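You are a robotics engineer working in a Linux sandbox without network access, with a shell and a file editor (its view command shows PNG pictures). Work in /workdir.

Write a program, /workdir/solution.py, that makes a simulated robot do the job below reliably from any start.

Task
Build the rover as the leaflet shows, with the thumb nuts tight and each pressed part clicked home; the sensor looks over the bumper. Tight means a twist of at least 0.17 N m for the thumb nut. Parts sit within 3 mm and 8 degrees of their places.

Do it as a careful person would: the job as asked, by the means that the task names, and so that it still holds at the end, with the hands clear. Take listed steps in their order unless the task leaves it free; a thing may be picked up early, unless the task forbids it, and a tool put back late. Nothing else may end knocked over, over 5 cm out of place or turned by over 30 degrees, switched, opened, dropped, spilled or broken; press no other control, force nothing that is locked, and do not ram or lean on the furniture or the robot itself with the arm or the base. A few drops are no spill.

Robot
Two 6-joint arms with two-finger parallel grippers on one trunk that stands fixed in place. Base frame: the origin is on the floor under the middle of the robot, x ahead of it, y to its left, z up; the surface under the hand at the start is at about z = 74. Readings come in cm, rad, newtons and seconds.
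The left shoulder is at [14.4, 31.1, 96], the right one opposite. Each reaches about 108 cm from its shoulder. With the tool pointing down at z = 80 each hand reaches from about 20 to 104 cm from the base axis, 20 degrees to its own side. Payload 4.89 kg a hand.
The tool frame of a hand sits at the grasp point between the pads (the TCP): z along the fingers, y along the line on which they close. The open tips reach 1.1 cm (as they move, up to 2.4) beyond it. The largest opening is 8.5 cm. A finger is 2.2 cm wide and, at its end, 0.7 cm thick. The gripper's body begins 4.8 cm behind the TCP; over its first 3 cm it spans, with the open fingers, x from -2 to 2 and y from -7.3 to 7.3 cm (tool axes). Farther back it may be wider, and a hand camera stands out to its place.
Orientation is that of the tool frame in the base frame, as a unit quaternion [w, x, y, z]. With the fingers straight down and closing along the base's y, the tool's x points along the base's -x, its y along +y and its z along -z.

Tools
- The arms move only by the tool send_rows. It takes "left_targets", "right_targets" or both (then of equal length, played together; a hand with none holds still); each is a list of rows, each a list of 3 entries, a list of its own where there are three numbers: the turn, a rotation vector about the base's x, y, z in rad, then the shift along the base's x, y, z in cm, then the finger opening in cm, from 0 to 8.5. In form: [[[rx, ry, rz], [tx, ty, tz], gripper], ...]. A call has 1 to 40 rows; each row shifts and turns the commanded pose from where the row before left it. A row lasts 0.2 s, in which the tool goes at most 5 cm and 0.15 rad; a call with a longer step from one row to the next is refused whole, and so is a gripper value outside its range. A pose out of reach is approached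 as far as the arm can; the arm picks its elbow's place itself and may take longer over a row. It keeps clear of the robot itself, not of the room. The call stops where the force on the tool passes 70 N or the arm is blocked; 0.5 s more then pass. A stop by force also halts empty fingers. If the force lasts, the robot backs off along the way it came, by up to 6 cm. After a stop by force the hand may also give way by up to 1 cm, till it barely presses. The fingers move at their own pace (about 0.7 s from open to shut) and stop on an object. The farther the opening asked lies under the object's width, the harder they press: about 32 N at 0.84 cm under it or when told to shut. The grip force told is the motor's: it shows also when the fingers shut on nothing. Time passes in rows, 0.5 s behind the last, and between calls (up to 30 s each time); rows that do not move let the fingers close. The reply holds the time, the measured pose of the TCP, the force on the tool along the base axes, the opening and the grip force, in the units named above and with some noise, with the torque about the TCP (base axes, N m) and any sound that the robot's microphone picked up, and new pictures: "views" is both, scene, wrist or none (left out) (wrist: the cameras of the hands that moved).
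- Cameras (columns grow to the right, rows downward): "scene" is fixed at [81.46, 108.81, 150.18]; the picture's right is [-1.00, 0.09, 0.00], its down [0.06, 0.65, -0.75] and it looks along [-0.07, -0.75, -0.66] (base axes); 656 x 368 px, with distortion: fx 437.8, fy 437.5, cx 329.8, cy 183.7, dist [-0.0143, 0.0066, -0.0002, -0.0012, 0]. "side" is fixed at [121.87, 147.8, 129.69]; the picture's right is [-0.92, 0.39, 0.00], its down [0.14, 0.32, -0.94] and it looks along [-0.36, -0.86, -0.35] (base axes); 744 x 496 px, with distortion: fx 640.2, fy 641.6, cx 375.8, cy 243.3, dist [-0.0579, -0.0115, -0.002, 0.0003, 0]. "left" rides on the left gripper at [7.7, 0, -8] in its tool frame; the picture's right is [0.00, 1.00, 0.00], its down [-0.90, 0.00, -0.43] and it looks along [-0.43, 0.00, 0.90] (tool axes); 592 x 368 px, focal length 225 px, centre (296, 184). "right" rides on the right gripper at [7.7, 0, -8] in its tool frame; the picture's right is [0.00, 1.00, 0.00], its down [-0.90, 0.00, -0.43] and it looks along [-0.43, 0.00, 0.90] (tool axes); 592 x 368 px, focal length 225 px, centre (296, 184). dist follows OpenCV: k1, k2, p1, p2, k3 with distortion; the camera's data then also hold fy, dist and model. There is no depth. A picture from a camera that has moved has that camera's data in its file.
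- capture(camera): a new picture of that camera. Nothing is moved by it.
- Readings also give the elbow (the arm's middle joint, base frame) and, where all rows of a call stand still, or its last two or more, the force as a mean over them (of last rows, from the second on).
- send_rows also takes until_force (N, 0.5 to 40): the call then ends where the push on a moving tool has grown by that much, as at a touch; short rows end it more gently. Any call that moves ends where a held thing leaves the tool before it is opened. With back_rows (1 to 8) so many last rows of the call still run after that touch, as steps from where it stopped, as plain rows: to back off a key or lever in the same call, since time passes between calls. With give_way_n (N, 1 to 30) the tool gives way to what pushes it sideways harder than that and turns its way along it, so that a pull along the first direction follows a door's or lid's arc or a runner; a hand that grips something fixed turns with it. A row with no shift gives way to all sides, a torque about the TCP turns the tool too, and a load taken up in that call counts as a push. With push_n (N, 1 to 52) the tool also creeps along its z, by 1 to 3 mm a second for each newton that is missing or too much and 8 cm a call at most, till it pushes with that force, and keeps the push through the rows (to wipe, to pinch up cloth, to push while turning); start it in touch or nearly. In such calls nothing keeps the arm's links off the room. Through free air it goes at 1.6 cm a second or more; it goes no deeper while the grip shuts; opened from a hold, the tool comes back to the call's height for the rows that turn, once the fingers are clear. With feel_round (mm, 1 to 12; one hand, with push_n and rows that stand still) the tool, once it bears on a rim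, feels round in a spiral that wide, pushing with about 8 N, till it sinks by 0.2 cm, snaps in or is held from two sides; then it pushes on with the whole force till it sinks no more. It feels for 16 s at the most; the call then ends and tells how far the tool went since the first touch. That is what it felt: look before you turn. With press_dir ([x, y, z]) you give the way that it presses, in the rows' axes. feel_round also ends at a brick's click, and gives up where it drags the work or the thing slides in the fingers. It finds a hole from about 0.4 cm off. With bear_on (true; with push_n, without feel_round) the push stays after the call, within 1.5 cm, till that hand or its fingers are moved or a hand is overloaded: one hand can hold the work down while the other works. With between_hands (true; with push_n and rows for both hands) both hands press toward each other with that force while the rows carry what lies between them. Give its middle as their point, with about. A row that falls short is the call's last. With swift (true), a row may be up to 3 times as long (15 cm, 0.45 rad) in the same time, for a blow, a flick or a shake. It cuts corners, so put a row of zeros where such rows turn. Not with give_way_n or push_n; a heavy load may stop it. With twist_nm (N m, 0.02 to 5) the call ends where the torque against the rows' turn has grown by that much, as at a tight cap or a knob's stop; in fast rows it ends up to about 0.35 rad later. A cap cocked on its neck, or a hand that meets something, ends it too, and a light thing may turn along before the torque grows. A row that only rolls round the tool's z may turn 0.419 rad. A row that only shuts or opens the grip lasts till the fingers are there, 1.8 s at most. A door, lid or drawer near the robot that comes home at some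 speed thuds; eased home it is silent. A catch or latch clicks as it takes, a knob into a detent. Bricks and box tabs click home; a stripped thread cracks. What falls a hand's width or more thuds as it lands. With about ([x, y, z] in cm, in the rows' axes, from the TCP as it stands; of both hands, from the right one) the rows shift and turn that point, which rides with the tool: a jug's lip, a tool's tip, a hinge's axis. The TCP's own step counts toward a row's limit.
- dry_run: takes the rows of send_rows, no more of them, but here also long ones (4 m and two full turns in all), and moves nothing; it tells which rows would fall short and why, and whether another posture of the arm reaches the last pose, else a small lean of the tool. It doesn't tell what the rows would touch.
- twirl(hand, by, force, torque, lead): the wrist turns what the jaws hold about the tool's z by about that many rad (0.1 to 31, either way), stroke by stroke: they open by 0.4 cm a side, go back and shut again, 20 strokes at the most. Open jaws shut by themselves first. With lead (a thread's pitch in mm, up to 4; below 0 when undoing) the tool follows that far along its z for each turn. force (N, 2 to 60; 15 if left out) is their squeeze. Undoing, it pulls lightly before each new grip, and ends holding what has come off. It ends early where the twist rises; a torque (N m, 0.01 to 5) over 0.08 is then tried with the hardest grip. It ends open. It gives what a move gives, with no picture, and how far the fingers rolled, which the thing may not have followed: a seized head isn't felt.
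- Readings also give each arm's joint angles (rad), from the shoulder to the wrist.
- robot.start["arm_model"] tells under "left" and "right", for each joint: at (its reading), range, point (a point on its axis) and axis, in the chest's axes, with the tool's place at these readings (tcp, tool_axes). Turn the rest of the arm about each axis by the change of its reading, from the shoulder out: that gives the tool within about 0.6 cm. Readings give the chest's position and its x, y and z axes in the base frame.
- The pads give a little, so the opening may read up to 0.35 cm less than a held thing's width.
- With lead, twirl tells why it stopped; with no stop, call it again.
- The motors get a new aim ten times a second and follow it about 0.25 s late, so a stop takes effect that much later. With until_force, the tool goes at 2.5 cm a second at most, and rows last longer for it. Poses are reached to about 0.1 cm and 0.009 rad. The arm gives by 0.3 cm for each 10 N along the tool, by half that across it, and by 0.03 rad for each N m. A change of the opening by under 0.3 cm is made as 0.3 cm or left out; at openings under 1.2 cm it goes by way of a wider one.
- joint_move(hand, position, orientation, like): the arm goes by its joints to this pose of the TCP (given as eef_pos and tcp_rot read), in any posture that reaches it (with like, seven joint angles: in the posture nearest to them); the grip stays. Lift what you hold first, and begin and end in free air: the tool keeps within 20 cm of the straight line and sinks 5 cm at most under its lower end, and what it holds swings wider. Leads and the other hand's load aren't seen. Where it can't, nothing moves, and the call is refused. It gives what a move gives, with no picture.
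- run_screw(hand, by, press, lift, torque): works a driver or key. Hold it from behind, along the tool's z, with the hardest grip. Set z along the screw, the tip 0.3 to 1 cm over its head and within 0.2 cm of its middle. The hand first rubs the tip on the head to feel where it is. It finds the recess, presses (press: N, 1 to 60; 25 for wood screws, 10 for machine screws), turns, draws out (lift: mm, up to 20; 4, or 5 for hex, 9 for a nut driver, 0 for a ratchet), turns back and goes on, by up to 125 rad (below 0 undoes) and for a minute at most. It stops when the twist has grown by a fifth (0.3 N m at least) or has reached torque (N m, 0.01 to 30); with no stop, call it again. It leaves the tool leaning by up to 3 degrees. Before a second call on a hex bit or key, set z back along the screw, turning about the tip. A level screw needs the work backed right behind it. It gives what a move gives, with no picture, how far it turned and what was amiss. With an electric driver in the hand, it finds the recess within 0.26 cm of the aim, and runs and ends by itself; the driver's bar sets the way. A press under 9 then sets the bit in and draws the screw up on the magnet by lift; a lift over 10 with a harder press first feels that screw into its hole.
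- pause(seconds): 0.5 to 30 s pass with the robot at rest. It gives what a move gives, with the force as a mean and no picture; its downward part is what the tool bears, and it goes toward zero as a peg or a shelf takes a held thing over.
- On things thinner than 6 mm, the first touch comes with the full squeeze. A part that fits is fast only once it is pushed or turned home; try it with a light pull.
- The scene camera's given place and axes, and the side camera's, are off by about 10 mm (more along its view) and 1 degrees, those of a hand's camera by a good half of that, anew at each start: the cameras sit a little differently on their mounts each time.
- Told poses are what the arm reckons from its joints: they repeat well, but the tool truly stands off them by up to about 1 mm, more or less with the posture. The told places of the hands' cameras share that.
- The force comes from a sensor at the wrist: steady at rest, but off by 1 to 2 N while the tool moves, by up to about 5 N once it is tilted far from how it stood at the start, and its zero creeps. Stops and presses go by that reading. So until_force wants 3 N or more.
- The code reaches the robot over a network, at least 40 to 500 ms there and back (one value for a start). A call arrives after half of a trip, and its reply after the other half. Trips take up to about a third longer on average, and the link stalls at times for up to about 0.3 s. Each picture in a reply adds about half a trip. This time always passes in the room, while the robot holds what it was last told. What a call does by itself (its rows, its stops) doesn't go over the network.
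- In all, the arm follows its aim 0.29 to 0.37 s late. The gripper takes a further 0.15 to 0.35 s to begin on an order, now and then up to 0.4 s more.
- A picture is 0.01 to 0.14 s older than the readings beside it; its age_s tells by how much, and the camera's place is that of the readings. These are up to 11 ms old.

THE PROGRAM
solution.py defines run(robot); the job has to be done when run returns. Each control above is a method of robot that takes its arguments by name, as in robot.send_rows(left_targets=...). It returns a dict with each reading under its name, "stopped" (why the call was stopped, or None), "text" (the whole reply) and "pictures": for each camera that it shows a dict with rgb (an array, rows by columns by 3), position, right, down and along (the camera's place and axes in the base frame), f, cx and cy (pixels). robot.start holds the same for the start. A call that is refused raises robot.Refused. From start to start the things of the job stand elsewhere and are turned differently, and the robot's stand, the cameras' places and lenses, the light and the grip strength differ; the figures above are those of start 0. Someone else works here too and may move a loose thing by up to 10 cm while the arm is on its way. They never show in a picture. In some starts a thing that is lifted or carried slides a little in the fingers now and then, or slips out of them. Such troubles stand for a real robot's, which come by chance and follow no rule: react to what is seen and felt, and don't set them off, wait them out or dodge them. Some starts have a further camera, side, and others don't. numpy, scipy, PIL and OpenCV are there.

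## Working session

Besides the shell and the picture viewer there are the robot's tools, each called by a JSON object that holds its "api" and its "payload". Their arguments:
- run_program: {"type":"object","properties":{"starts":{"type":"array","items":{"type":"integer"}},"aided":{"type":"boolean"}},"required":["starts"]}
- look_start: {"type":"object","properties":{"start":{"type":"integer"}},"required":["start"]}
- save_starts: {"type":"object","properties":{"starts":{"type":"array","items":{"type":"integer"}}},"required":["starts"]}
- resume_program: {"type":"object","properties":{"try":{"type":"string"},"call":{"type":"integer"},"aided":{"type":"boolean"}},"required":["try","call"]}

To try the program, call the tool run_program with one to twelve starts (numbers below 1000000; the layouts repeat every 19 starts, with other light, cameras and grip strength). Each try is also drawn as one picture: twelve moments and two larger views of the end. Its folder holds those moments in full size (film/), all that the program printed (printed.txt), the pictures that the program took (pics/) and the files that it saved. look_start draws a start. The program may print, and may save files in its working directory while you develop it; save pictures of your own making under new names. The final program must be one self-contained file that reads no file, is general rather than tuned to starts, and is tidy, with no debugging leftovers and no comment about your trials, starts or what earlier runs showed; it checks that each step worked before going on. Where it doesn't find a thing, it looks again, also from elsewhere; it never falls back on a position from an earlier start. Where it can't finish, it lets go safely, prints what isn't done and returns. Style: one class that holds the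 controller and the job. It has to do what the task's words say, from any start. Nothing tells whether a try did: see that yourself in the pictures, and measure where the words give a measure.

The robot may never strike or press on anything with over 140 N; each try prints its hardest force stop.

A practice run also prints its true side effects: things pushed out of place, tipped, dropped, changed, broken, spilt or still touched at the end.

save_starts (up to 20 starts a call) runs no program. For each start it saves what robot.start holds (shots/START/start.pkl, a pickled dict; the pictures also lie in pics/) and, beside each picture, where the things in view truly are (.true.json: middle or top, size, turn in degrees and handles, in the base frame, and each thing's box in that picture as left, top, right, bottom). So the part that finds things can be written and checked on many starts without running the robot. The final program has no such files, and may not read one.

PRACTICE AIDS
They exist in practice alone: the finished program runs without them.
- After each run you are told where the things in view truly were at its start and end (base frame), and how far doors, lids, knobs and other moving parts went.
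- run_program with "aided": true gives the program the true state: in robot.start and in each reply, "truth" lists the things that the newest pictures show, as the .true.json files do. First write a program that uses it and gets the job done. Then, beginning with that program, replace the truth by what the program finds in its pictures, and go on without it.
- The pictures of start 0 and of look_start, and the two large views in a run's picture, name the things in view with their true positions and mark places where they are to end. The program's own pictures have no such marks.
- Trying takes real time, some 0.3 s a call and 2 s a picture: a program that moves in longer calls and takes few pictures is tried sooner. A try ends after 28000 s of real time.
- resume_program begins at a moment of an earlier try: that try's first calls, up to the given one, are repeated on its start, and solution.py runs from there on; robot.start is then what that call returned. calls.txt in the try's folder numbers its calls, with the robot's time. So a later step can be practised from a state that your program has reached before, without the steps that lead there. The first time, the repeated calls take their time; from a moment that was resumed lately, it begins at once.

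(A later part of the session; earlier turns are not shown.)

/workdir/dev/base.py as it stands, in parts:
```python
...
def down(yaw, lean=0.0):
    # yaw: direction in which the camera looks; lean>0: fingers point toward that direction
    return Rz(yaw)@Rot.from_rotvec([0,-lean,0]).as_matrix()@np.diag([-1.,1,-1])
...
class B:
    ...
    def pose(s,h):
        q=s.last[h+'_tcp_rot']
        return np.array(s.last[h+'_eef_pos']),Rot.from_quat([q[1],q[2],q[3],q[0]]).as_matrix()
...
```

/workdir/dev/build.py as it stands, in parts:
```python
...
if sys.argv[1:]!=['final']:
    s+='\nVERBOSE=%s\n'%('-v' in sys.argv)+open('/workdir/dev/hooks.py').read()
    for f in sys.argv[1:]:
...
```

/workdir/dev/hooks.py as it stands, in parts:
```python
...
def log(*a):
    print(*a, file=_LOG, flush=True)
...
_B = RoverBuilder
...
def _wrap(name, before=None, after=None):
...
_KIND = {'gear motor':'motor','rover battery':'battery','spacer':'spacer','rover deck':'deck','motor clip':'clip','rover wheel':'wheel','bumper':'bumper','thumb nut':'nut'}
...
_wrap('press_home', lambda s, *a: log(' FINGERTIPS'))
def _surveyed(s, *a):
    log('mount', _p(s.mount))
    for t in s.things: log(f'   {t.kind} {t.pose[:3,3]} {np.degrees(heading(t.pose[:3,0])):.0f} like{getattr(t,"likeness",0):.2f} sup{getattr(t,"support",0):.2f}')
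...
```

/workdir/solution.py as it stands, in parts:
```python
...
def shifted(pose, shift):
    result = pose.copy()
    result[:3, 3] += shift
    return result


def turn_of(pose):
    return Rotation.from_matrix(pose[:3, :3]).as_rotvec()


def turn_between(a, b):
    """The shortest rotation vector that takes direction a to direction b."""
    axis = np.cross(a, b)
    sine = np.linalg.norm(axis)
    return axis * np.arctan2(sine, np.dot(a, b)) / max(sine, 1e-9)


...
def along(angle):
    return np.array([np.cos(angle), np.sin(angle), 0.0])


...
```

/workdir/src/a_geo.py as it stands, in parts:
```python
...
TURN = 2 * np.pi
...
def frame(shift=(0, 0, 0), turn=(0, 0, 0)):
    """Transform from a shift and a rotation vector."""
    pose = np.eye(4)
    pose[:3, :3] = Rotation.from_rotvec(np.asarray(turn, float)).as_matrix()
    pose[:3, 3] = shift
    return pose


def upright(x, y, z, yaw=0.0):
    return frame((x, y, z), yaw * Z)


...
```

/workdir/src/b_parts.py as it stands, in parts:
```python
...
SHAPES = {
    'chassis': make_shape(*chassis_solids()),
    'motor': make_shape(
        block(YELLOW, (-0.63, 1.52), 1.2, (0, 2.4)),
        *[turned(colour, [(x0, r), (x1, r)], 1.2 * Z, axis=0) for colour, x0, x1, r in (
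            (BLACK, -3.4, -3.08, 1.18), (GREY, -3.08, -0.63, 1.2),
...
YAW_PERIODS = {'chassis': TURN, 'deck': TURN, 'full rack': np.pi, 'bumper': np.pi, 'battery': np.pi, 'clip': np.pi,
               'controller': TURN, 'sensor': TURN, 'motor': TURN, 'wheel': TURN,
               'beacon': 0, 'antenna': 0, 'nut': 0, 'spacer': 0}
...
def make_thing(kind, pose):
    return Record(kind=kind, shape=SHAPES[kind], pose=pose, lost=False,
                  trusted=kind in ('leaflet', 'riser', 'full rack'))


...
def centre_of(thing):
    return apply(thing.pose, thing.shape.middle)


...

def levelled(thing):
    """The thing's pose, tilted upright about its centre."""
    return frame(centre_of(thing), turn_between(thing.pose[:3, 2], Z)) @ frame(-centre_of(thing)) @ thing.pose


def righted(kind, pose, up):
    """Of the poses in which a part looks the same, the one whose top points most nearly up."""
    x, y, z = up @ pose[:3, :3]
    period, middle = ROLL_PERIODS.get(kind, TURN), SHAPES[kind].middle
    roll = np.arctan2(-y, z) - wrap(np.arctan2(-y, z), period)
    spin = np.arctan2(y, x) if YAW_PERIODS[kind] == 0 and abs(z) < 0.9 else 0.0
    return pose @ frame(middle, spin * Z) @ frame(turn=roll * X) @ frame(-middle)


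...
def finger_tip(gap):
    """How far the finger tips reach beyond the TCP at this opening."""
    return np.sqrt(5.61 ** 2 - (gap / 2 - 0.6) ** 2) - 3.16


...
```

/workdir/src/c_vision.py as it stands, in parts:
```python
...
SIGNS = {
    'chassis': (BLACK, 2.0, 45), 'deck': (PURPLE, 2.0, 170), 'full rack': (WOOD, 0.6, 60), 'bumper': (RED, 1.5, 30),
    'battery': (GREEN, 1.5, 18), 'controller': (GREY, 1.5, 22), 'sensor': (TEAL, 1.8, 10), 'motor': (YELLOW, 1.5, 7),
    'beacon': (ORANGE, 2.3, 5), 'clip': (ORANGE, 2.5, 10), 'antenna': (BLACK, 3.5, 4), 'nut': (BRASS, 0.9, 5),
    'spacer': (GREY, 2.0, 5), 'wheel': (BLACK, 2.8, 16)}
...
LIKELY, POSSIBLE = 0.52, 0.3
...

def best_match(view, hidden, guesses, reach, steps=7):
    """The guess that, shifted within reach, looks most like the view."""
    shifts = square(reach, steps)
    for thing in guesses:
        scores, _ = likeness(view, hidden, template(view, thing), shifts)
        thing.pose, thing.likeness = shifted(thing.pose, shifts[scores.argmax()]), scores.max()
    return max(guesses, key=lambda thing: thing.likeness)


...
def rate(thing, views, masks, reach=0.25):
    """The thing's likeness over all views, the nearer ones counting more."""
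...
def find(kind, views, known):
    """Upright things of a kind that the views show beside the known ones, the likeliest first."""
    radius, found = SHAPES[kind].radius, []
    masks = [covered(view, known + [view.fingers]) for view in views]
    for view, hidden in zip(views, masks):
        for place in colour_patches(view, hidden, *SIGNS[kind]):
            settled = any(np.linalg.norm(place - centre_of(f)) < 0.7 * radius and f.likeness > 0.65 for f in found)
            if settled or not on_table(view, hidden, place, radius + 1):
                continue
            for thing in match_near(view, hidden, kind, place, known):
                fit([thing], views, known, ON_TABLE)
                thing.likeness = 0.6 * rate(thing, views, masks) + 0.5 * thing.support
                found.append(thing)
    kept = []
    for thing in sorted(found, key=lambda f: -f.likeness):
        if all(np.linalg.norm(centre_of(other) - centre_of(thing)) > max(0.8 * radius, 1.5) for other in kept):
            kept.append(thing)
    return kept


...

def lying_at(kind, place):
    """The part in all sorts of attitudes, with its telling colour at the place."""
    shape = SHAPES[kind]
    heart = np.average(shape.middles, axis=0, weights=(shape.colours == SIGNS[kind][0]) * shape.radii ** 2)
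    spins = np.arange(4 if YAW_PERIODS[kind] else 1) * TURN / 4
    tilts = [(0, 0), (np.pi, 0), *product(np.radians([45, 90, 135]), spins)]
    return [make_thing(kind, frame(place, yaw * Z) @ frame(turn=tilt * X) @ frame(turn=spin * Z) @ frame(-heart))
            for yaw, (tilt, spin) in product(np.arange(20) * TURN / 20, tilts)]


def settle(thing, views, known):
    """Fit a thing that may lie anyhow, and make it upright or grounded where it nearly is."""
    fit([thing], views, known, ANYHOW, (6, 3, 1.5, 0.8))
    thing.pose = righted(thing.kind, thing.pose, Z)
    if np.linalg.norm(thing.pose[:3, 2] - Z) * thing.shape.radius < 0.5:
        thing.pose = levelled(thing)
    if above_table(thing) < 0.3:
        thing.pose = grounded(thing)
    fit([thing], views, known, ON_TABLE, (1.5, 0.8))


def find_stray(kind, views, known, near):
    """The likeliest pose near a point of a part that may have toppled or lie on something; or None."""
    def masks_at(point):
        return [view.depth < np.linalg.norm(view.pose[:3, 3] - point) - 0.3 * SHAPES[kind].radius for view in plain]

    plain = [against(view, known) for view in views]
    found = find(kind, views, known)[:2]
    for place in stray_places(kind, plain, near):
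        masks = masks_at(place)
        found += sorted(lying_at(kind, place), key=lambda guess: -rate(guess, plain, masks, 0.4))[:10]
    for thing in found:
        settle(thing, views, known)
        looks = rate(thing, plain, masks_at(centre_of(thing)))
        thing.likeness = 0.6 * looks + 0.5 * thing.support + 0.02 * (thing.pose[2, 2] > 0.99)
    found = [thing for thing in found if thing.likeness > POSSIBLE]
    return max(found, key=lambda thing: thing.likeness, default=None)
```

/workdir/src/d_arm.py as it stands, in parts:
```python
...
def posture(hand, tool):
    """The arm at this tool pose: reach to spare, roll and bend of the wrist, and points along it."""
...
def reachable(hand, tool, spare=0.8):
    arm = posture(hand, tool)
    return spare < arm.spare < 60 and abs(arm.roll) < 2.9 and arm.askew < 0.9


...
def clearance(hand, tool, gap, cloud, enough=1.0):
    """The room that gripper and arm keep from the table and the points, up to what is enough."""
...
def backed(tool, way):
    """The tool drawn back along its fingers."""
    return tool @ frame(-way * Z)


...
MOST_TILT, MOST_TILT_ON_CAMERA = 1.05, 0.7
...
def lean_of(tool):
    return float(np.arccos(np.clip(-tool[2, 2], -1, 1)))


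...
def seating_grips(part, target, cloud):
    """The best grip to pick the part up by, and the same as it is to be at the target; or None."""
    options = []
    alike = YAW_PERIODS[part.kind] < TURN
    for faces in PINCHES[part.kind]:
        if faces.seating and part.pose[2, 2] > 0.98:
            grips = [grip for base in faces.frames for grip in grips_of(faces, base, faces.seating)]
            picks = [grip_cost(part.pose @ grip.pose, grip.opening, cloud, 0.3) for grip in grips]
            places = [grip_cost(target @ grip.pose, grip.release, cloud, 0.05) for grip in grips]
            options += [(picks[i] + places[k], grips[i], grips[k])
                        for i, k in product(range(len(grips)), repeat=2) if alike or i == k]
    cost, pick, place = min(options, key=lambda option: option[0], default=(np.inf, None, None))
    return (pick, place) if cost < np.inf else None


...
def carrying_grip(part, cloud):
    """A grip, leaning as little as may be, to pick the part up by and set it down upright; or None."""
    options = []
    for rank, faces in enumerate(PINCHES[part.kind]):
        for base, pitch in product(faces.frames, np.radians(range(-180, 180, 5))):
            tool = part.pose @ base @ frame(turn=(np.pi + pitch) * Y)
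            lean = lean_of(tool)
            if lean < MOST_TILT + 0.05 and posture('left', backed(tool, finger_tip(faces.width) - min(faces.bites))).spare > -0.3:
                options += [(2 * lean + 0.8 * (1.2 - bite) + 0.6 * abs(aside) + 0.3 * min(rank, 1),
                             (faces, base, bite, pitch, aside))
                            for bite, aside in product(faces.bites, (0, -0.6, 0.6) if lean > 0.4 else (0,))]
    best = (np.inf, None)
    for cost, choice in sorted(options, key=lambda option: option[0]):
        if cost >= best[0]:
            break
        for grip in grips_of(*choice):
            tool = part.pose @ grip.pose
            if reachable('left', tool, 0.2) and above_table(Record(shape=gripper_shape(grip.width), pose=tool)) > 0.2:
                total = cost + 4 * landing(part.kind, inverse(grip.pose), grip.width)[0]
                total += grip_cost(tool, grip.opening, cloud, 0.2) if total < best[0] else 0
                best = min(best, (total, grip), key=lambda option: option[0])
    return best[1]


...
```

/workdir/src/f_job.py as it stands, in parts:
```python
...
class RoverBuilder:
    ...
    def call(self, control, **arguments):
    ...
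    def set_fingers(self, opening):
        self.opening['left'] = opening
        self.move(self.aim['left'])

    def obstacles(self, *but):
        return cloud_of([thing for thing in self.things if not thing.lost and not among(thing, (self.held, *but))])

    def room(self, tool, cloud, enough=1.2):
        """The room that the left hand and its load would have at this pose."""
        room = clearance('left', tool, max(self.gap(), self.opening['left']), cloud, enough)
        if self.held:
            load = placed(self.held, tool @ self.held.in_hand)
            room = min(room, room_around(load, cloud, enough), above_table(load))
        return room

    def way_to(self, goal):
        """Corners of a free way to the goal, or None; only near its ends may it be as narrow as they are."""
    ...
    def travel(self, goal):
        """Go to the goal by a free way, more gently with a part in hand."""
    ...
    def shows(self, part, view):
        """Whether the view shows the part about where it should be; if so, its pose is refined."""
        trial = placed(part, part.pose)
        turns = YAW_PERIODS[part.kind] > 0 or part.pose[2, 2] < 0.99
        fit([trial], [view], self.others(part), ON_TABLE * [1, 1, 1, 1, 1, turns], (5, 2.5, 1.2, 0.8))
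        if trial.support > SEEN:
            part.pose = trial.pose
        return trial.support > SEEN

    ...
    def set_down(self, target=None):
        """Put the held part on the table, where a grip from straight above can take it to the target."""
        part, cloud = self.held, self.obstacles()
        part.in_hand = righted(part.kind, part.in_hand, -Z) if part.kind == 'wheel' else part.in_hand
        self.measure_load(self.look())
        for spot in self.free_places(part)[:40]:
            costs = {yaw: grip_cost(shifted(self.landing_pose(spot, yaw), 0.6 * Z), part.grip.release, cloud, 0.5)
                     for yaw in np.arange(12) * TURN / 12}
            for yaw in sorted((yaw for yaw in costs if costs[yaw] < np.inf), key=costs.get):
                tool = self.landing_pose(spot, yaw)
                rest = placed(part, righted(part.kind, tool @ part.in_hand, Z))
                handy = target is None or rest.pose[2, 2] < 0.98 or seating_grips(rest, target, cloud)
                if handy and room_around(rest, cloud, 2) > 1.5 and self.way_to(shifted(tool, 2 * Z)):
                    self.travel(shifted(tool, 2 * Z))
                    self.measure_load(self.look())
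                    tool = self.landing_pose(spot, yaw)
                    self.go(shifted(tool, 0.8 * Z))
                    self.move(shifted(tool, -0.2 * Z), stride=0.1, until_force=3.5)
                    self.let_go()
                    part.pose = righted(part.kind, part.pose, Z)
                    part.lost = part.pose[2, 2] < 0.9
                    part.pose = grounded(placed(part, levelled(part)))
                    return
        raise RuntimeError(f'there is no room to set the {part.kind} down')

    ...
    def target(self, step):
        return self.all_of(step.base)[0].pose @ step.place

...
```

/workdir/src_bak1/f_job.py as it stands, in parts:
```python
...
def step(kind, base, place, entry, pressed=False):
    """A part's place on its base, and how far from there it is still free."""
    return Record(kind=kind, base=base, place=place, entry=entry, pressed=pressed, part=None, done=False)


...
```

View /tmp/a.png

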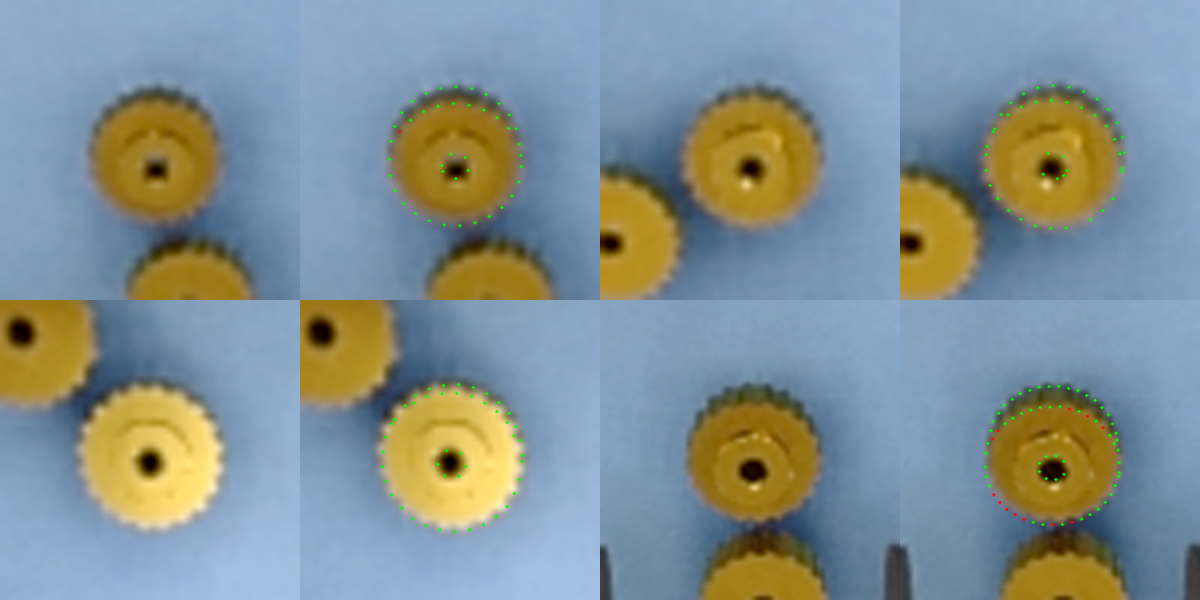

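```bash
cd /workdir && python3 - <<'E'
p='src/c_vision.py'; s=open(p).read()
old=s[s.index("def lying_at(kind, place):"):s.index("def settle(")]
new='''def lying_at(kind, place, views, masks):
    """For each way up that the part may lie, its two likeliest headings, with its telling colour at the place."""
    shape = SHAPES[kind]
    heart = np.average(shape.middles, axis=0, weights=(shape.colours == SIGNS[kind][0]) * shape.radii ** 2)
    spins = np.arange(4 if YAW_PERIODS[kind] else 1) * TURN / 4
    for tilt, spin in [(0, 0), (np.pi, 0), *product(np.radians([45, 90, 135]), spins)]:
        lying = frame(turn=tilt * X) @ frame(turn=spin * Z) @ frame(-heart)
        guesses = [make_thing(kind, upright(*place, yaw) @ lying) for yaw in np.arange(20) * TURN / 20]
        for guess in guesses:
            guess.likeness = rate(guess, views, masks, 0.4)
        yield from likeliest(guesses, 2)


'''
s=s.replace(old,new)
s=s.replace('''        masks = masks_at(place)
        found += sorted(lying_at(kind, place), key=lambda guess: -rate(guess, plain, masks, 0.4))[:10]
''','''        found += likeliest(lying_at(kind, place, plain, masks_at(place)), 12)
''')
s=s.replace('''def best_match(view, hidden''','''def likeliest(things, count=None):
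    return sorted(things, key=lambda thing: -thing.likeness)[:count]


def best_match(view, hidden''')
s=s.replace("for thing in sorted(found, key=lambda f: -f.likeness):","for thing in likeliest(found):")
open(p,'w').write(s)
E
export OMP_NUM_THREADS=1; python3 dev/fs.py 021_start40 nut 311 313 315 | head -10;  python3 dev/fs.py 021_start40 nut 311 313 315 317 | head -10; grep -H STRAY runs/*/log.txt | cut -c1-170
```

```text
time 7.466654062271118
* [46.46 13.52 74.6 ] up [-0. -0.  1.] x [ 0.99 -0.15  0.  ] low -0.00 like 0.86 sup 0.72 ev 59.9
  [46.46 13.52 74.6 ] up [-0. -0.  1.] x [-0.09 -1.   -0.  ] low -0.00 like 0.86 sup 0.72 ev 58.6
  [46.49 13.49 74.68] up [ 0.07  0.   -1.  ] x [0.05 1.   0.01] low 0.00 like 0.86 sup 0.76 ev 65.4
  [46.49 13.49 74.69] up [ 0.07  0.01 -1.  ] x [ 1.   -0.06  0.07] low 0.00 like 0.85 sup 0.76 ev 64.2
  [46.46 13.51 74.6 ] up [-0. -0.  1.] x [-0.16  0.99  0.  ] low -0.00 like 0.85 sup 0.73 ev 60.1
  [46.46 13.52 74.6 ] up [-0. -0.  1.] x [0.97 0.22 0.  ] low -0.00 like 0.85 sup 0.72 ev 60.4
  [46.35 13.57 74.83] up [ 0.39 -0.06  0.92] x [-0.01  1.    0.07] low -0.00 like 0.73 sup 0.57 ev 42.0
  [46.31 13.63 75.28] up [ 0.51 -0.47 -0.72] x [ 0.53 -0.49  0.69] low -0.00 like 0.60 sup 0.42 ev 29.3
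  [46.31 13.64 75.29] up [ 0.47 -0.52 -0.71] x [ 0.48 -0.52  0.71] low -0.00 like 0.58 sup 0.43 ev 29.1
time 8.45907473564148
* [46.49 13.48 74.64] up [ 0.03 -0.02 -1.  ] x [0.96 0.29 0.02] low 0.00 like 0.85 sup 0.75 ev 101.2
  [46.49 13.48 74.64] up [ 0.03 -0.01 -1.  ] x [-0.26  0.96 -0.02] low 0.00 like 0.85 sup 0.75 ev 99.0
  [46.48 13.54 74.6 ] up [-0. -0.  1.] x [0.24 0.97 0.  ] low -0.00 like 0.83 sup 0.66 ev 78.6
  [46.48 13.54 74.6 ] up [-0. -0.  1.] x [1.   0.02 0.  ] low -0.00 like 0.82 sup 0.67 ev 81.0
  [46.48 13.54 74.6 ] up [-0. -0.  1.] x [ 0.16 -0.99 -0.  ] low -0.00 like 0.82 sup 0.67 ev 79.5
  [46.48 13.54 74.6 ] up [-0. -0.  1.] x [-0.91  0.42 -0.  ] low -0.00 like 0.81 sup 0.66 ev 79.4
  [46.43 13.64 74.85] up [ 0.46 -0.06  0.89] x [-0.88  0.12  0.46] low -0.00 like 0.65 sup 0.47 ev 47.0
  [46.32 13.63 75.26] up [ 0.45 -0.49 -0.75] x [ 0.5  -0.55  0.67] low -0.00 like 0.55 sup 0.37 ev 31.7
  [46.34 13.66 75.27] up [ 0.57 -0.37 -0.73] x [ 0.62 -0.39  0.68] low -0.00 like 0.55 sup 0.36 ev 30.1
runs/019_start19/log.txt: STRAY motor near [82.92 46.57 75.  ] views3 [82.79 46.53 75.2 ] up1.00 low-0.00 like0.78
runs/019_start19/log.txt: STRAY motor near [82.92 46.61 75.  ] views3 [82.79 46.58 75.2 ] up1.00 low-0.00 like0.78
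runs/019_start19/log.txt: STRAY motor near [85.95 43.57 75.  ] views3 [85.83 43.49 75.2 ] up1.00 low-0.00 like0.79
runs/019_start19/log.txt: STRAY motor near [82.94 43.59 75.  ] views3 [82.83 43.52 75.2 ] up1.00 low-0.00 like0.75
runs/019_start24/log.txt: STRAY motor near [85.95 16.41 75.  ] views3 [85.91 16.4  75.2 ] up1.00 low-0.00 like0.82
runs/019_start24/log.txt: STRAY spacer near [56.87 27.82 75.  ] views3 [56.91 27.84 75.8 ] up1.00 low0.00 like0.87
runs/019_start24/log.txt: STRAY spacer near [63.49 35.45 75.  ] views3 [63.52 35.45 75.8 ] up1.00 low0.00 like0.85
runs/019_start24/log.txt: STRAY motor near [86.06 16.37 75.  ] views3 [85.96 16.4  75.2 ] up1.00 low-0.00 like0.80
runs/019_start24/log.txt: STRAY spacer near [56.91 27.84 75.  ] views3 [56.91 27.85 75.8 ] up1.00 low-0.00 like0.87
runs/019_start24/log.txt: STRAY spacer near [63.52 35.45 75.  ] views3 [63.52 35.45 75.8 ] up1.00 low0.00 like0.88
runs/019_start24/log.txt: STRAY motor near [86.09 16.37 75.  ] views3 [85.97 16.32 75.2 ] up1.00 low-0.00 like0.80
runs/019_start24/log.txt: STRAY spacer near [63.52 35.45 75.  ] views3 [63.52 35.45 75.8 ] up1.00 low0.00 like0.89
runs/019_start24/log.txt: STRAY motor near [85.96 16.43 75.  ] views3 [85.86 16.44 75.2 ] up1.00 low-0.00 like0.80
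runs/019_start24/log.txt: STRAY spacer near [63.52 35.45 75.  ] views3 [63.52 35.46 75.8 ] up1.00 low-0.00 like0.89
runs/019_start28/log.txt: STRAY clip near [94.87 48.07 75.  ] views3 [94.9  48.1  75.55] up1.00 low-0.00 like0.88
runs/019_start28/log.txt: STRAY wheel near [109.09  50.71  75.  ] views3 [109.09  50.7   77.63] up1.00 low0.83 like0.90
runs/019_start28/log.txt: STRAY motor near [77.02 40.52 75.  ] views3 [76.95 40.56 75.2 ] up1.00 low-0.00 like0.87
runs/019_start28/log.txt: STRAY motor near [77.01 40.42 75.  ] views3 [76.93 40.46 75.2 ] up1.00 low-0.00 like0.86
runs/019_start28/log.txt: STRAY motor near [76.97 40.45 75.  ] views3 [76.9  40.51 75.2 ] up1.00 low-0.00 like0.85
runs/019_start28/log.txt: STRAY motor near [76.88 40.53 75.  ] views3 [76.82 40.55 75.2 ] up1.00 low-0.00 like0.85
runs/019_start35/log.txt: STRAY motor near [85.62 30.95 75.  ] views3 [85.11 31.82 77.38] up0.79 low1.38 like0.79
runs/019_start35/log.txt: STRAY motor near [86.06 13.35 75.  ] views3 [86.01 13.31 75.2 ] up1.00 low-0.00 like0.77
runs/019_start35/log.txt: STRAY spacer near [66.19 36.21 75.  ] views3 [66.22 36.19 75.8 ] up1.00 low-0.00 like0.85
runs/019_start35/log.txt: STRAY motor near [84.09 29.06 75.  ] views3 [84.24 29.07 77.99] up1.00 low2.79 like0.83
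runs/019_start35/log.txt: STRAY motor near [85.97 13.3  75.  ] views3 [85.94 13.31 75.2 ] up1.00 low-0.00 like0.79
runs/019_start35/log.txt: STRAY spacer near [66.22 36.19 75.  ] views3 [66.21 36.2  75.8 ] up1.00 low-0.00 like0.86
runs/019_start37/log.txt: STRAY beacon near [37.98  4.73 75.  ] views3 [37.59 -4.87 75.65] up1.00 low-0.00 like0.90
runs/019_start37/log.txt: STRAY sensor near [49.79 -1.82 75.  ] views3 [49.82 -5.82 75.1 ] up0.03 low0.00 like0.75
runs/019_start37/log.txt: STRAY sensor near [55.8   1.22 75.  ] views3 [55.88  1.19 75.4 ] up1.00 low-0.00 like0.73
runs/019_start37/log.txt: STRAY clip near [80.81 48.25 75.  ] views3 [77.21 50.92 75.21] up-0.19 low-0.00 like0.51
runs/019_start37/log.txt: STRAY clip near [77.21 50.92 75.  ] views3 None
runs/019_start37/log.txt: STRAY controller near [43.65  7.23 75.  ] views3 [44.05 -0.59 75.04] up1.00 low-0.00 like0.95
runs/019_start37/log.txt: STRAY nut near [49.22 12.81 75.  ] views3 [49.84  4.86 74.84] up0.98 low-0.00 like0.82
runs/019_start37/log.txt: STRAY nut near [58.85  7.27 75.  ] views3 [58.65  7.45 74.77] up0.99 low-0.00 like0.84
runs/019_start37/log.txt: STRAY motor near [49.14 13.19 75.  ] views3 [51.75  9.85 75.2 ] up1.00 low-0.00 like0.76
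runs/019_start37/log.txt: STRAY battery near [70.03  4.54 75.  ] views3 [71.62  1.97 75.18] up-1.00 low-0.00 like0.75
runs/019_start37/log.txt: STRAY battery near [71.62  1.97 75.  ] views3 [71.62  1.96 75.27] up-1.00 low-0.00 like0.73
runs/019_start37/log.txt: STRAY battery near [71.62  1.96 75.  ] views3 [71.59  1.97 75.31] up-0.99 low-0.00 like0.72
runs/019_start37/log.txt: STRAY battery near [71.59  1.97 75.  ] views3 [71.61  1.99 75.34] up-0.99 low-0.00 like0.72
runs/019_start37/log.txt: STRAY battery near [71.61  1.99 75.  ] views3 [71.62  1.94 75.3 ] up-1.00 low-0.00 like0.73
runs/020_start26/log.txt: STRAY spacer near [ 65.75 -14.5   75.  ] views3 [59.3  -8.54 75.8 ] up1.00 low0.00 like0.86
runs/020_start26/log.txt: STRAY antenna near [40.99 -3.04 75.  ] views3 None
runs/020_start26/log.txt: STRAY antenna near [73.36 -5.27 77.5 ] views3 None
runs/020_start26/log.txt: STRAY antenna near [83.92  5.33 77.5 ] views3 None
runs/020_start26/log.txt: STRAY antenna near [98.3 19.  77.5] views3 None
runs/020_start26/log.txt: STRAY antenna near [72.25 44.07 77.5 ] views3 None
runs/020_start26/log.txt: STRAY antenna near [89.77 55.76 77.5 ] views3 None
runs/020_start26/log.txt: STRAY antenna near [54.83 -2.8  77.5 ] views3 None
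runs/020_start26/log.txt: STRAY antenna near [89.68 -6.6  77.5 ] views2 None
runs/020_start26/log.txt: STRAY antenna near [73.87 21.76 77.5 ] views3 None
runs/020_start26/log.txt: STRAY antenna near [59.43 14.4  77.5 ] views3 None
runs/020_start26/log.txt: STRAY beacon near [66.23 -1.98 75.  ] views3 [69.91  3.95 75.12] up-0.03 low0.00 like0.62
runs/020_start26/log.txt: STRAY antenna near [40.99 -3.04 75.  ] views3 None
runs/020_start26/log.txt: STRAY antenna near [73.39 -5.22 77.5 ] views3 None
runs/020_start26/log.txt: STRAY antenna near [83.91  5.33 77.5 ] views3 [83.06  4.86 76.66] up-0.66 low0.00 like0.54
runs/020_start26/log.txt: STRAY sensor near [ 53.18 -14.78  75.  ] views3 [47.86 -6.46 75.19] up0.41 low-0.00 like0.79
runs/020_start26/log.txt: STRAY sensor near [55.78  1.29 75.  ] views3 [55.9   1.24 75.4 ] up1.00 low-0.00 like0.74
runs/020_start26/log.txt: STRAY clip near [ 53.23 -15.2   75.  ] views3 [47.97 -8.54 75.55] up1.00 low-0.00 like0.72
runs/020_start26/log.txt: STRAY nut near [41.03 -3.   75.  ] views3 [35.19  4.84 74.77] up0.99 low-0.00 like0.74
runs/020_start26/log.txt: STRAY motor near [47.41  3.87 75.  ] views3 [49.19 12.16 75.2 ] up1.00 low-0.00 like0.66
runs/020_start26/log.txt: STRAY wheel near [ 44.55 -10.02  75.  ] views3 None
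runs/020_start26/log.txt: STRAY wheel near [80.79  2.99 76.8 ] views3 None
runs/020_start26/log.txt: STRAY wheel near [36.52  4.13 76.8 ] views3 None
runs/020_start26/log.txt: STRAY wheel near [90.55 56.82 76.8 ] views3 None
runs/020_start26/log.txt: STRAY wheel near [74.86 21.74 76.8 ] views3 [42.18 17.9  76.84] up0.86 low0.00 like0.52
runs/020_start26/log.txt: STRAY wheel near [42.18 17.9  75.  ] views3 [35.48  2.5  75.78] up0.35 low0.00 like0.72
runs/020_start26/log.txt: STRAY controller near [55.57 10.79 75.  ] views3 [55.59 10.83 75.04] up1.00 low-0.00 like0.94
runs/020_start26/log.txt: STRAY controller near [55.59 10.83 75.  ] views3 [55.58 10.82 75.04] up1.00 low-0.00 like0.94
runs/020_start28/log.txt: STRAY antenna near [67.82 28.41 75.  ] views3 [67.89 28.44 77.8 ] up1.00 low-0.00 like0.93
runs/020_start35/log.txt: STRAY clip near [90.54 40.54 75.  ] views3 [91.83 44.06 74.95] up0.03 low-0.00 like0.63
runs/020_start35/log.txt: STRAY spacer near [88.96 43.5  75.  ] views3 [89.11 43.5  75.8 ] up1.00 low-0.00 like0.87
runs/020_start35/log.txt: STRAY nut near [50.08 20.18 75.  ] views3 [49.74 20.22 74.6 ] up1.00 low-0.00 like0.55
runs/020_start37/log.txt: STRAY beacon near [37.95  4.76 75.  ] views3 [39.09  0.68 75.14] up-0.08 low0.00 like0.95
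runs/020_start37/log.txt: STRAY beacon near [46.75  4.3  75.  ] views3 [46.73  4.46 75.65] up1.00 low-0.00 like0.83
runs/020_start37/log.txt: STRAY sensor near [43.97 -4.94 75.  ] views3 [42.62 -8.54 75.1 ] up0.03 low0.00 like0.74
runs/020_start37/log.txt: STRAY sensor near [42.62 -8.54 75.  ] views3 [42.6  -8.55 75.08] up0.01 low0.00 like0.74
runs/020_start37/log.txt: STRAY sensor near [42.6  -8.55 75.  ] views3 [42.59 -8.56 75.08] up0.01 low0.00 like0.74
runs/020_start37/log.txt: STRAY sensor near [42.59 -8.56 75.  ] views3 [42.6  -8.56 75.08] up0.01 low0.00 like0.74
runs/020_start37/log.txt: STRAY sensor near [42.6  -8.56 75.  ] views3 [42.59 -8.55 75.07] up0.01 low0.00 like0.75
runs/020_start37/log.txt: STRAY clip near [80.71 48.27 75.  ] views3 [83.86 44.56 74.98] up0.01 low0.00 like0.72
runs/020_start37/log.txt: STRAY motor near [101.88  40.27  75.  ] views3 [101.89  40.31  75.2 ] up1.00 low-0.00 like0.71
runs/020_start37/log.txt: STRAY motor near [101.89  40.31  75.  ] views3 [101.87  40.3   75.2 ] up1.00 low-0.00 like0.70
runs/020_start37/log.txt: STRAY motor near [101.87  40.3   75.  ] views3 [101.87  40.28  75.2 ] up1.00 low-0.00 like0.71
runs/020_start37/log.txt: STRAY motor near [101.87  40.28  75.  ] views3 [101.89  40.31  75.2 ] up1.00 low-0.00 like0.70
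runs/020_start37/log.txt: STRAY controller near [37.85  4.15 75.  ] views3 [36.72 -2.51 75.04] up1.00 low-0.00 like0.90
runs/020_start37/log.txt: STRAY nut near [55.34  6.88 75.  ] views3 [57.25 -0.23 74.84] up0.98 low-0.00 like0.81
runs/020_start37/log.txt: STRAY nut near [61.95  4.21 75.  ] views3 [61.81  4.5  74.77] up0.99 low-0.00 like0.83
runs/020_start37/log.txt: STRAY motor near [52.53  1.09 75.  ] views3 [59.28 -4.02 75.2 ] up1.00 low-0.00 like0.71
runs/020_start37/log.txt: STRAY battery near [69.93  4.57 75.  ] views3 [71.09  2.   75.75] up-0.07 low0.00 like0.69
runs/020_start37/log.txt: STRAY battery near [71.09  2.   75.  ] views3 [71.1   2.04 75.74] up-0.01 low-0.00 like0.69
runs/020_start37/log.txt: STRAY motor near [59.28 -4.02 75.  ] views3 [59.26 -4.01 75.2 ] up1.00 low-0.00 like0.78
runs/020_start37/log.txt: STRAY battery near [77.02  4.35 75.  ] views3 [77.2   4.49 75.1 ] up1.00 low-0.00 like0.90
runs/020_start37/log.txt: STRAY bumper near [52.01 13.24 75.  ] views3 [53.35  8.17 75.1 ] up1.00 low-0.00 like1.00
runs/021_start40/log.txt: STRAY nut near [46.84 16.33 75.  ] views3 [46.46 13.49 74.6 ] up1.00 low-0.00 like0.82
runs/021_start42/log.txt: STRAY beacon near [55.71 18.37 75.  ] views3 [47.56 17.76 75.65] up1.00 low-0.00 like0.85
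runs/021_start46/log.txt: STRAY motor near [104.06  38.04  75.  ] views3 [112.74  36.74  75.2 ] up1.00 low-0.00 like0.67
runs/021_start46/log.txt: STRAY motor near [ 39.6  -18.92  75.5 ] views3 None
runs/021_start46/log.txt: STRAY motor near [ 39.27 -19.46  75.5 ] views3 None
runs/021_start46/log.txt: STRAY motor near [ 39.09 -18.99  75.5 ] views3 None
runs/021_start49/log.txt: STRAY battery near [76.96 40.5  75.  ] views3 [77.01 40.53 75.1 ] up1.00 low-0.00 like0.72
runs/021_start49/log.txt: STRAY battery near [77.03 40.51 75.  ] views3 [77.07 40.53 75.1 ] up1.00 low-0.00 like0.71
runs/021_start49/log.txt: STRAY battery near [76.86 40.45 75.  ] views3 [76.87 40.47 75.1 ] up1.00 low-0.00 like0.72
runs/021_start49/log.txt: STRAY battery near [76.96 40.47 75.  ] views3 [76.97 40.49 75.1 ] up1.00 low-0.00 like0.71
runs/021_start50/log.txt: STRAY sensor near [50.75 12.95 75.  ] views3 [50.1   7.1  75.09] up0.02 low-0.00 like0.68
runs/021_start50/log.txt: STRAY sensor near [50.1  7.1 75. ] views3 [50.09  7.11 75.1 ] up0.02 low0.00 like0.71
runs/021_start50/log.txt: STRAY sensor near [50.09  7.11 75.  ] views3 [50.09  7.12 75.1 ] up0.02 low0.00 like0.72
runs/021_start50/log.txt: STRAY sensor near [50.09  7.12 75.  ] views3 [50.08  7.1  75.07] up0.01 low0.00 like0.72
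runs/021_start51/log.txt: STRAY motor near [101.11  30.74  75.  ] views3 [107.91  32.26  75.2 ] up1.00 low-0.00 like0.74
runs/021_start51/log.txt: STRAY spacer near [55.19 24.85 75.  ] views3 [55.26 24.86 75.8 ] up1.00 low0.00 like0.72
runs/021_start51/log.txt: STRAY spacer near [68.71 33.13 75.  ] views3 [60.68 32.67 75.8 ] up1.00 low-0.00 like0.78
runs/021_start51/log.txt: STRAY spacer near [60.65 32.67 75.  ] views3 [68.81 33.11 75.8 ] up1.00 low0.00 like0.62
runs/021_start51/log.txt: STRAY spacer near [68.81 33.11 75.  ] views3 [68.77 33.1  75.8 ] up1.00 low0.00 like0.73
runs/021_start51/log.txt: STRAY spacer near [60.68 32.67 75.  ] views3 [60.72 32.67 75.8 ] up1.00 low0.00 like0.73
runs/021_start51/log.txt: STRAY battery near [88.96 40.44 75.  ] views3 [89.   40.41 75.1 ] up1.00 low-0.00 like0.73
runs/021_start51/log.txt: STRAY battery near [88.95 40.43 75.  ] views3 [88.99 40.4  75.1 ] up1.00 low-0.00 like0.74
runs/021_start51/log.txt: STRAY battery near [89.05 40.47 75.  ] views3 [89.08 40.46 75.1 ] up1.00 low-0.00 like0.75
runs/021_start51/log.txt: STRAY battery near [89.   40.43 75.  ] views3 [89.02 40.37 75.1 ] up1.00 low-0.00 like0.74
runs/021_start52/log.txt: STRAY bumper near [90.54 60.84 75.  ] views3 [98.71 65.95 75.1 ] up1.00 low-0.00 like1.01
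runs/021_start52/log.txt: STRAY deck near [85.92 49.52 75.  ] views3 [85.93 49.45 74.74] up1.00 low-0.00 like0.90
runs/021_start52/log.txt: STRAY deck near [86.   49.58 75.  ] views3 [85.96 49.5  74.74] up1.00 low-0.00 like0.89
runs/021_start52/log.txt: STRAY deck near [85.92 49.58 75.  ] views3 [85.93 49.51 74.74] up1.00 low-0.00 like0.90
runs/021_start52/log.txt: STRAY deck near [85.95 49.48 75.  ] views3 [85.96 49.41 74.74] up1.00 low-0.00 like0.90
runs/021_start53/log.txt: STRAY motor near [88.87 40.36 75.  ] views3 [86.86 35.9  75.2 ] up1.00 low-0.00 like0.54
runs/021_start53/log.txt: STRAY deck near [66.09 15.62 75.  ] views3 [65.68 15.94 75.3 ] up-1.00 low0.56 like0.77
runs/021_start53/log.txt: STRAY deck near [65.68 15.93 75.  ] views3 [65.68 15.94 76.4 ] up1.00 low1.66 like0.77
runs/021_start53/log.txt: STRAY antenna near [82.9  13.32 75.  ] views3 [83.04 13.29 77.8 ] up1.00 low-0.00 like0.82
```

```bash
cd /workdir && python3 - <<'E'
p='src/c_vision.py'; s=open(p).read()
s=s.replace('''    """Fit a thing that may lie anyhow, and make it upright or grounded where it nearly is."""''','''    """Fit a thing that may lie anyhow, and make it level or grounded where it nearly is."""''')
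s=s.replace("if np.linalg.norm(thing.pose[:3, 2] - Z) * thing.shape.radius < 0.5:","if np.linalg.norm(thing.pose[:2, 2]) * thing.shape.radius < 0.5:")
old=s[s.index("    for thing in found:\n        settle"):]
new='''    for thing in found:
        settle(thing, views, known)
    most = max([1.0] + [thing.evidence for thing in found])
    for thing in found:
        looks = rate(thing, plain, masks_at(centre_of(thing)))
        thing.likeness = 0.6 * looks + 0.5 * thing.support + 0.1 * (thing.evidence / most - 1) + 0.02 * stands(thing)
    return next((thing for thing in likeliest(found) if thing.likeness > POSSIBLE), None)
'''
s=s.replace(old,new); open(p,'w').write(s)
p='src/b_parts.py'; s=open(p).read()
old=s[s.index("def levelled(thing):"):s.index("def righted(")]
new='''def stands(thing):
    return thing.pose[2, 2] > 0.98


def levelled(thing):
    """The thing's pose, tilted about its centre till it is upright or upside down."""
    tilt = turn_between(thing.pose[:3, 2], np.copysign(Z, thing.pose[2, 2]))
    return frame(centre_of(thing), tilt) @ frame(-centre_of(thing)) @ thing.pose


'''
s=s.replace(old,new); open(p,'w').write(s)
p='src/d_arm.py'; s=open(p).read()
s=s.replace("faces.seating and part.pose[2, 2] > 0.98","faces.seating and stands(part)")
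s=s.replace('''            lean = lean_of(tool)
            if lean < MOST_TILT + 0.05 and posture('left', backed(tool, finger_tip(faces.width) - min(faces.bites))).spare > -0.3:
''','''            lean, shallow = lean_of(tool), backed(tool, finger_tip(faces.width) - min(faces.bites))
            if lean < MOST_TILT + 0.05 and posture('left', shallow).spare > -0.3:
''')
open(p,'w').write(s)
p='src/f_job.py'; s=open(p).read()
s=s.replace("YAW_PERIODS[part.kind] > 0 or part.pose[2, 2] < 0.99","YAW_PERIODS[part.kind] > 0 or not stands(part)")
s=s.replace("target is None or rest.pose[2, 2] < 0.98 or","target is None or not stands(rest) or")
open(p,'w').write(s)
p='dev/hooks.py'; s=open(p).read()
s=s.replace("def _surveyed(s, *a):",'''def _tr(s, t):
    c = [x for x in s.readings.get('truth') or [] if _KIND.get(x['name']) == t.kind]
    x = min(c, key=lambda x: np.linalg.norm(x['centre'] - centre_of(t)), default=None)
    return f"TRUE {x['centre']} tilt {x.get('tilt')}" if x else ''
_wrap('search', None, lambda s, m, r, t: log(f' FOUND {t.kind}', r and f'{centre_of(r)} up{r.pose[2,:3]} like{r.likeness:.2f}', _tr(s, r or t)))
_wrap('drag', lambda s, t: log(f' DRAG {t.kind} {centre_of(t)}'), lambda s, m, r, t: log(f' DRAGGED to {centre_of(t)}'))
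_wrap('set_down', lambda s, *a: s.held, lambda s, t, r, *a: log(f' SETDOWN {t.kind} {centre_of(t)} lost {t.lost} lean {np.degrees(lean_of(s.tool())):.0f}'))
def _surveyed(s, *a):''')
open(p,'w').write(s)
E
cat > dev/inject.py <<'E'
# practice only: lets parts fall on their way, to exercise the recovery
_lu0 = _B.line_up
def _inject(b, step, rng):
    here, there, cloud = b.aim['left'], b.target(step), b.obstacles()
    for _ in range(80):
        u = rng.uniform(0, 1); p = (1 - u) * here[:3, 3] + u * there[:3, 3]; p[2] = rng.uniform(79, 89)
        tilt = rng.uniform(0, 1.4 if step.kind != 'deck' else 0.2) * along(rng.uniform(0, TURN))
        tool = frame(p, tilt) @ frame(turn=turn_of(here)); d = along(rng.uniform(0, TURN)) * rng.uniform(0, 2.2)
        poses = [shifted(tool, k * d) for k in range(-3, 3)]
        if all(reachable('left', q, 1) and b.room(q, cloud) > 1 and clearance('left', q, 8.5, cloud) > .5 for q in poses) and b.way_to(poses[0]): break
    else: return
    b.travel(poses[0]); shut = b.opening['left']
    log(f' INJECT {step.kind} at {p} tilt {np.linalg.norm(tilt):.1f} speed {np.linalg.norm(d) * 5:.0f}')
    b.call('send_rows', left_targets=[[[0, 0, 0], d.tolist(), float(shut if k < 2 else 8.5)] for k in range(5)])
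    b.aim['left'] = b.tool(); b.set_fingers(shut)
def _line_up(self, step, *a, **k):
    if not getattr(step, 'dropped', False):
        step.dropped = True
        rng = np.random.default_rng([int(abs(self.things[1].pose[1, 3])), int(self.things[2].pose[0, 3]), len(self.steps), SEED])
        if rng.uniform() < CHANCE.get(step.kind, CHANCE['*']): _inject(self, step, rng)
    return _lu0(self, step, *a, **k)
_B.line_up = _line_up
_co0 = _B.carry_out
def _carry_out(self, step):
    if 19 - len(self.steps) >= LIMIT: raise RuntimeError('limit')
    try: return _co0(self, step)
    except RuntimeError: raise
    except Exception: log(_tb.format_exc()); raise
_B.carry_out = _carry_out
E
echo "SEED=1; CHANCE={'*':1}; LIMIT=3" > /tmp/cfg.py; python3 dev/build.py /tmp/cfg.py dev/inject.py; export OMP_NUM_THREADS=1; python3 dev/fs.py 021_start40 nut 311 313 315 | head -5; python3 -m pyflakes solution.py 2>&1 | head
```

```text
time 6.832997560501099
* [46.46 13.52 74.6 ] up [-0. -0.  1.] x [ 0.99 -0.15  0.  ] low -0.00 like 0.86 sup 0.72 ev 59.9
  [46.46 13.52 74.6 ] up [-0. -0.  1.] x [-0.09 -1.   -0.  ] low -0.00 like 0.85 sup 0.72 ev 58.6
  [46.46 13.51 74.6 ] up [-0. -0.  1.] x [-0.16  0.99  0.  ] low -0.00 like 0.85 sup 0.73 ev 60.1
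  [46.46 13.52 74.6 ] up [-0. -0.  1.] x [0.97 0.22 0.  ] low -0.00 like 0.84 sup 0.72 ev 60.4
python3.13: No module named pyflakes
```

{"api": "run_program", "payload": {"starts": [46,48,132], "aided": true}}

```text
start 46: the program ran to its end; ended at 810 s after 370 calls; force stops 0; side effects: none; picture: runs/027_start46/film.png
truly, at the start (base frame, cm): rover chassis middle [85.5, 32.0, 77.4], turned -161.0 degrees; gear motor middle [96.9, 43.3, 75.2], turned 48.0 degrees; gear motor middle [104.1, 38.1, 75.2], turned 32.0 degrees; rover battery middle [103.7, 61.9, 75.1], turned -168.0 degrees; spacer middle [70.6, 37.1, 75.8], turned -140.0 degrees; spacer middle [65.4, 37.3, 75.8], turned -152.0 degrees; spacer middle [55.2, 25.2, 75.8], turned -132.0 degrees; rover deck middle [67.6, 19.6, 76.3], turned -151.0 degrees; motor clip middle [82.3, 51.4, 75.5], turned -159.0 degrees; rover wheel middle [110.4, 52.2, 77.6], turned -39.0 degrees; motor clip middle [90.9, 51.2, 75.5], turned -133.0 degrees; rover wheel middle [106.7, 48.0, 77.6], turned -39.0 degrees; bumper middle [94.6, 63.6, 75.1], turned -118.0 degrees; thumb nut middle [48.9, 21.0, 74.6], turned -130.0 degrees; thumb nut middle [47.9, 15.1, 74.6], turned -134.0 degrees; thumb nut middle [43.3, 7.4, 74.6], turned -146.0 degrees
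truly, at the end (base frame, cm): rover chassis middle [85.2, 31.9, 77.4], turned -161.0 degrees; gear motor middle [88.9, 33.5, 76.8], turned 109.0 degrees; gear motor middle [81.4, 31.1, 76.8], turned -71.0 degrees; rover battery middle [103.7, 61.9, 75.1], turned -168.0 degrees; spacer middle [70.6, 37.1, 75.8], turned -140.0 degrees; spacer middle [65.4, 37.3, 75.8], turned -152.0 degrees; spacer middle [55.2, 25.2, 75.8], turned -132.0 degrees; rover deck middle [67.7, 18.8, 76.3], turned -143.0 degrees; motor clip middle [89.4, 33.7, 77.0], turned -161.0 degrees; rover wheel middle [110.4, 52.2, 77.6], turned -39.0 degrees; motor clip middle [90.9, 51.2, 75.5], turned -133.0 degrees; rover wheel middle [106.7, 48.0, 77.6], turned -39.0 degrees; bumper middle [94.6, 63.6, 75.1], turned -118.0 degrees; thumb nut middle [48.9, 21.0, 74.6], turned -130.0 degrees; thumb nut middle [47.9, 15.1, 74.6], turned -134.0 degrees; thumb nut middle [43.3, 7.4, 74.6], turned -146.0 degrees
Setback: the motor slipped out of the fingers.
Setback: the motor slipped out of the fingers.
Setback: the clip slipped out of the fingers.
Setback: the clip was not found again.
Stopped, as limit. Not done: clip, wheel, wheel, bumper, battery, spacer, spacer, spacer, deck, nut, nut, nut, sensor, controller, beacon, antenna.

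start 48: the program ran to its end; ended at 1124 s after 486 calls; force stops 0; side effects: none; picture: runs/027_start48/film.png
truly, at the start (base frame, cm): rover chassis middle [80.9, 32.3, 77.4], turned -148.0 degrees; gear motor middle [91.9, 40.2, 75.2], turned 64.0 degrees; gear motor middle [103.9, 37.1, 75.2], turned 81.0 degrees; rover battery middle [102.5, 59.7, 75.1], turned -117.0 degrees; spacer middle [63.9, 36.6, 75.8], turned -148.0 degrees; spacer middle [60.6, 33.4, 75.8], turned -129.0 degrees; spacer middle [59.2, 25.8, 75.8], turned -127.0 degrees; rover deck middle [69.1, 18.7, 76.3], turned -132.0 degrees; motor clip middle [92.2, 51.3, 75.5], turned -122.0 degrees; rover wheel middle [112.7, 51.4, 77.6], turned -65.0 degrees; motor clip middle [85.7, 50.4, 75.5], turned -147.0 degrees; rover wheel middle [107.5, 49.3, 77.6], turned -65.0 degrees; bumper middle [93.9, 61.1, 75.1], turned -133.0 degrees; thumb nut middle [53.0, 19.4, 74.6], turned -129.0 degrees; thumb nut middle [48.4, 12.3, 74.6], turned -132.0 degrees; thumb nut middle [46.8, 17.9, 74.6], turned -153.0 degrees
truly, at the end (base frame, cm): rover chassis middle [80.9, 32.3, 77.4], turned -148.0 degrees; gear motor middle [84.1, 34.7, 76.8], turned -149.0 degrees; gear motor middle [77.3, 30.5, 76.8], turned 122.0 degrees; rover battery middle [102.5, 59.7, 75.1], turned -117.0 degrees; spacer middle [63.9, 36.6, 75.8], turned -148.0 degrees; spacer middle [60.6, 33.4, 75.8], turned -129.0 degrees; spacer middle [59.2, 25.8, 75.8], turned -127.0 degrees; rover deck middle [69.0, 18.6, 76.3], turned -133.0 degrees; motor clip middle [92.2, 51.3, 75.5], turned -122.0 degrees; rover wheel middle [112.7, 51.4, 77.6], turned -65.0 degrees; motor clip middle [86.3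, 57.3, 74.9], turned -139.0 degrees; rover wheel middle [107.5, 49.3, 77.6], turned -65.0 degrees; bumper middle [93.9, 61.1, 75.1], turned -133.0 degrees; thumb nut middle [53.0, 19.4, 74.6], turned -129.0 degrees; thumb nut middle [48.4, 12.3, 74.6], turned -132.0 degrees; thumb nut middle [46.8, 17.9, 74.6], turned -153.0 degrees
Setback: the motor slipped out of the fingers.
Setback: the motor slipped out of the fingers.
Setback: the clip slipped out of the fingers.
Setback: the clip was not found again.
Setback: the clip was not found again.
Setback: the clip was not found again.
Setback: the clip was not found again.
Stopped, as the clip could not be fitted. Not done: clip, clip, wheel, wheel, bumper, battery, spacer, spacer, spacer, deck, nut, nut, nut, sensor, controller, beacon, antenna.

start 132: the program ran to its end; ended at 587 s after 255 calls; force stops 0; side effects: none; picture: runs/027_start132/film.png
truly, at the start (base frame, cm): rover chassis middle [81.9, 25.9, 77.4], turned -123.0 degrees; gear motor middle [94.6, 42.3, 75.2], turned 45.0 degrees; gear motor middle [101.8, 40.2, 75.2], turned 62.0 degrees; rover battery middle [98.9, 58.6, 75.1], turned -132.0 degrees; spacer middle [62.7, 34.9, 75.8], turned -109.0 degrees; spacer middle [60.7, 29.5, 75.8], turned -99.0 degrees; spacer middle [52.1, 24.5, 75.8], turned -147.0 degrees; rover deck middle [68.7, 17.8, 76.3], turned -135.0 degrees; motor clip middle [86.6, 40.2, 75.5], turned -150.0 degrees; rover wheel middle [107.6, 54.4, 77.6], turned -44.0 degrees; motor clip middle [92.6, 33.3, 75.5], turned -160.0 degrees; rover wheel middle [103.5, 50.6, 77.6], turned -44.0 degrees; bumper middle [94.1, 61.4, 75.1], turned -144.0 degrees; thumb nut middle [58.8, 14.9,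 74.6], turned -158.0 degrees; thumb nut middle [50.9, 20.1, 74.6], turned -141.0 degrees; thumb nut middle [44.4, 14.2, 74.6], turned -157.0 degrees
truly, at the end (base frame, cm): rover chassis middle [82.0, 25.9, 77.4], turned -123.0 degrees; gear motor middle [83.9, 29.4, 76.8], turned 15.0 degrees; gear motor middle [79.6, 22.7, 76.8], turned 147.0 degrees; rover battery middle [98.9, 58.6, 75.1], turned -132.0 degrees; spacer middle [62.7, 34.9, 75.8], turned -109.0 degrees; spacer middle [60.7, 29.5, 75.8], turned -99.0 degrees; spacer middle [52.1, 24.5, 75.8], turned -147.0 degrees; rover deck middle [68.7, 17.8, 76.3], turned -135.0 degrees; motor clip middle [84.2, 29.9, 77.0], turned -122.0 degrees; rover wheel middle [107.6, 54.4, 77.6], turned -44.0 degrees; motor clip middle [100.1, 34.5, 74.9], turned 131.0 degrees; rover wheel middle [103.5, 50.6, 77.6], turned -44.0 degrees; bumper middle [94.1, 61.4, 75.1], turned -144.0 degrees; thumb nut middle [58.8, 14.9, 74.6], turned -158.0 degrees; thumb nut middle [50.9, 20.1, 74.6], turned -141.0 degrees; thumb nut middle [44.4, 14.2, 74.6], turned -157.0 degrees
Setback: the motor slipped out of the fingers.
Setback: the motor slipped out of the fingers.
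Setback: the clip slipped out of the fingers.
Stopped, as limit. Not done: clip, wheel, wheel, bumper, battery, spacer, spacer, spacer, deck, nut, nut, nut, sensor, controller, beacon, antenna.
```

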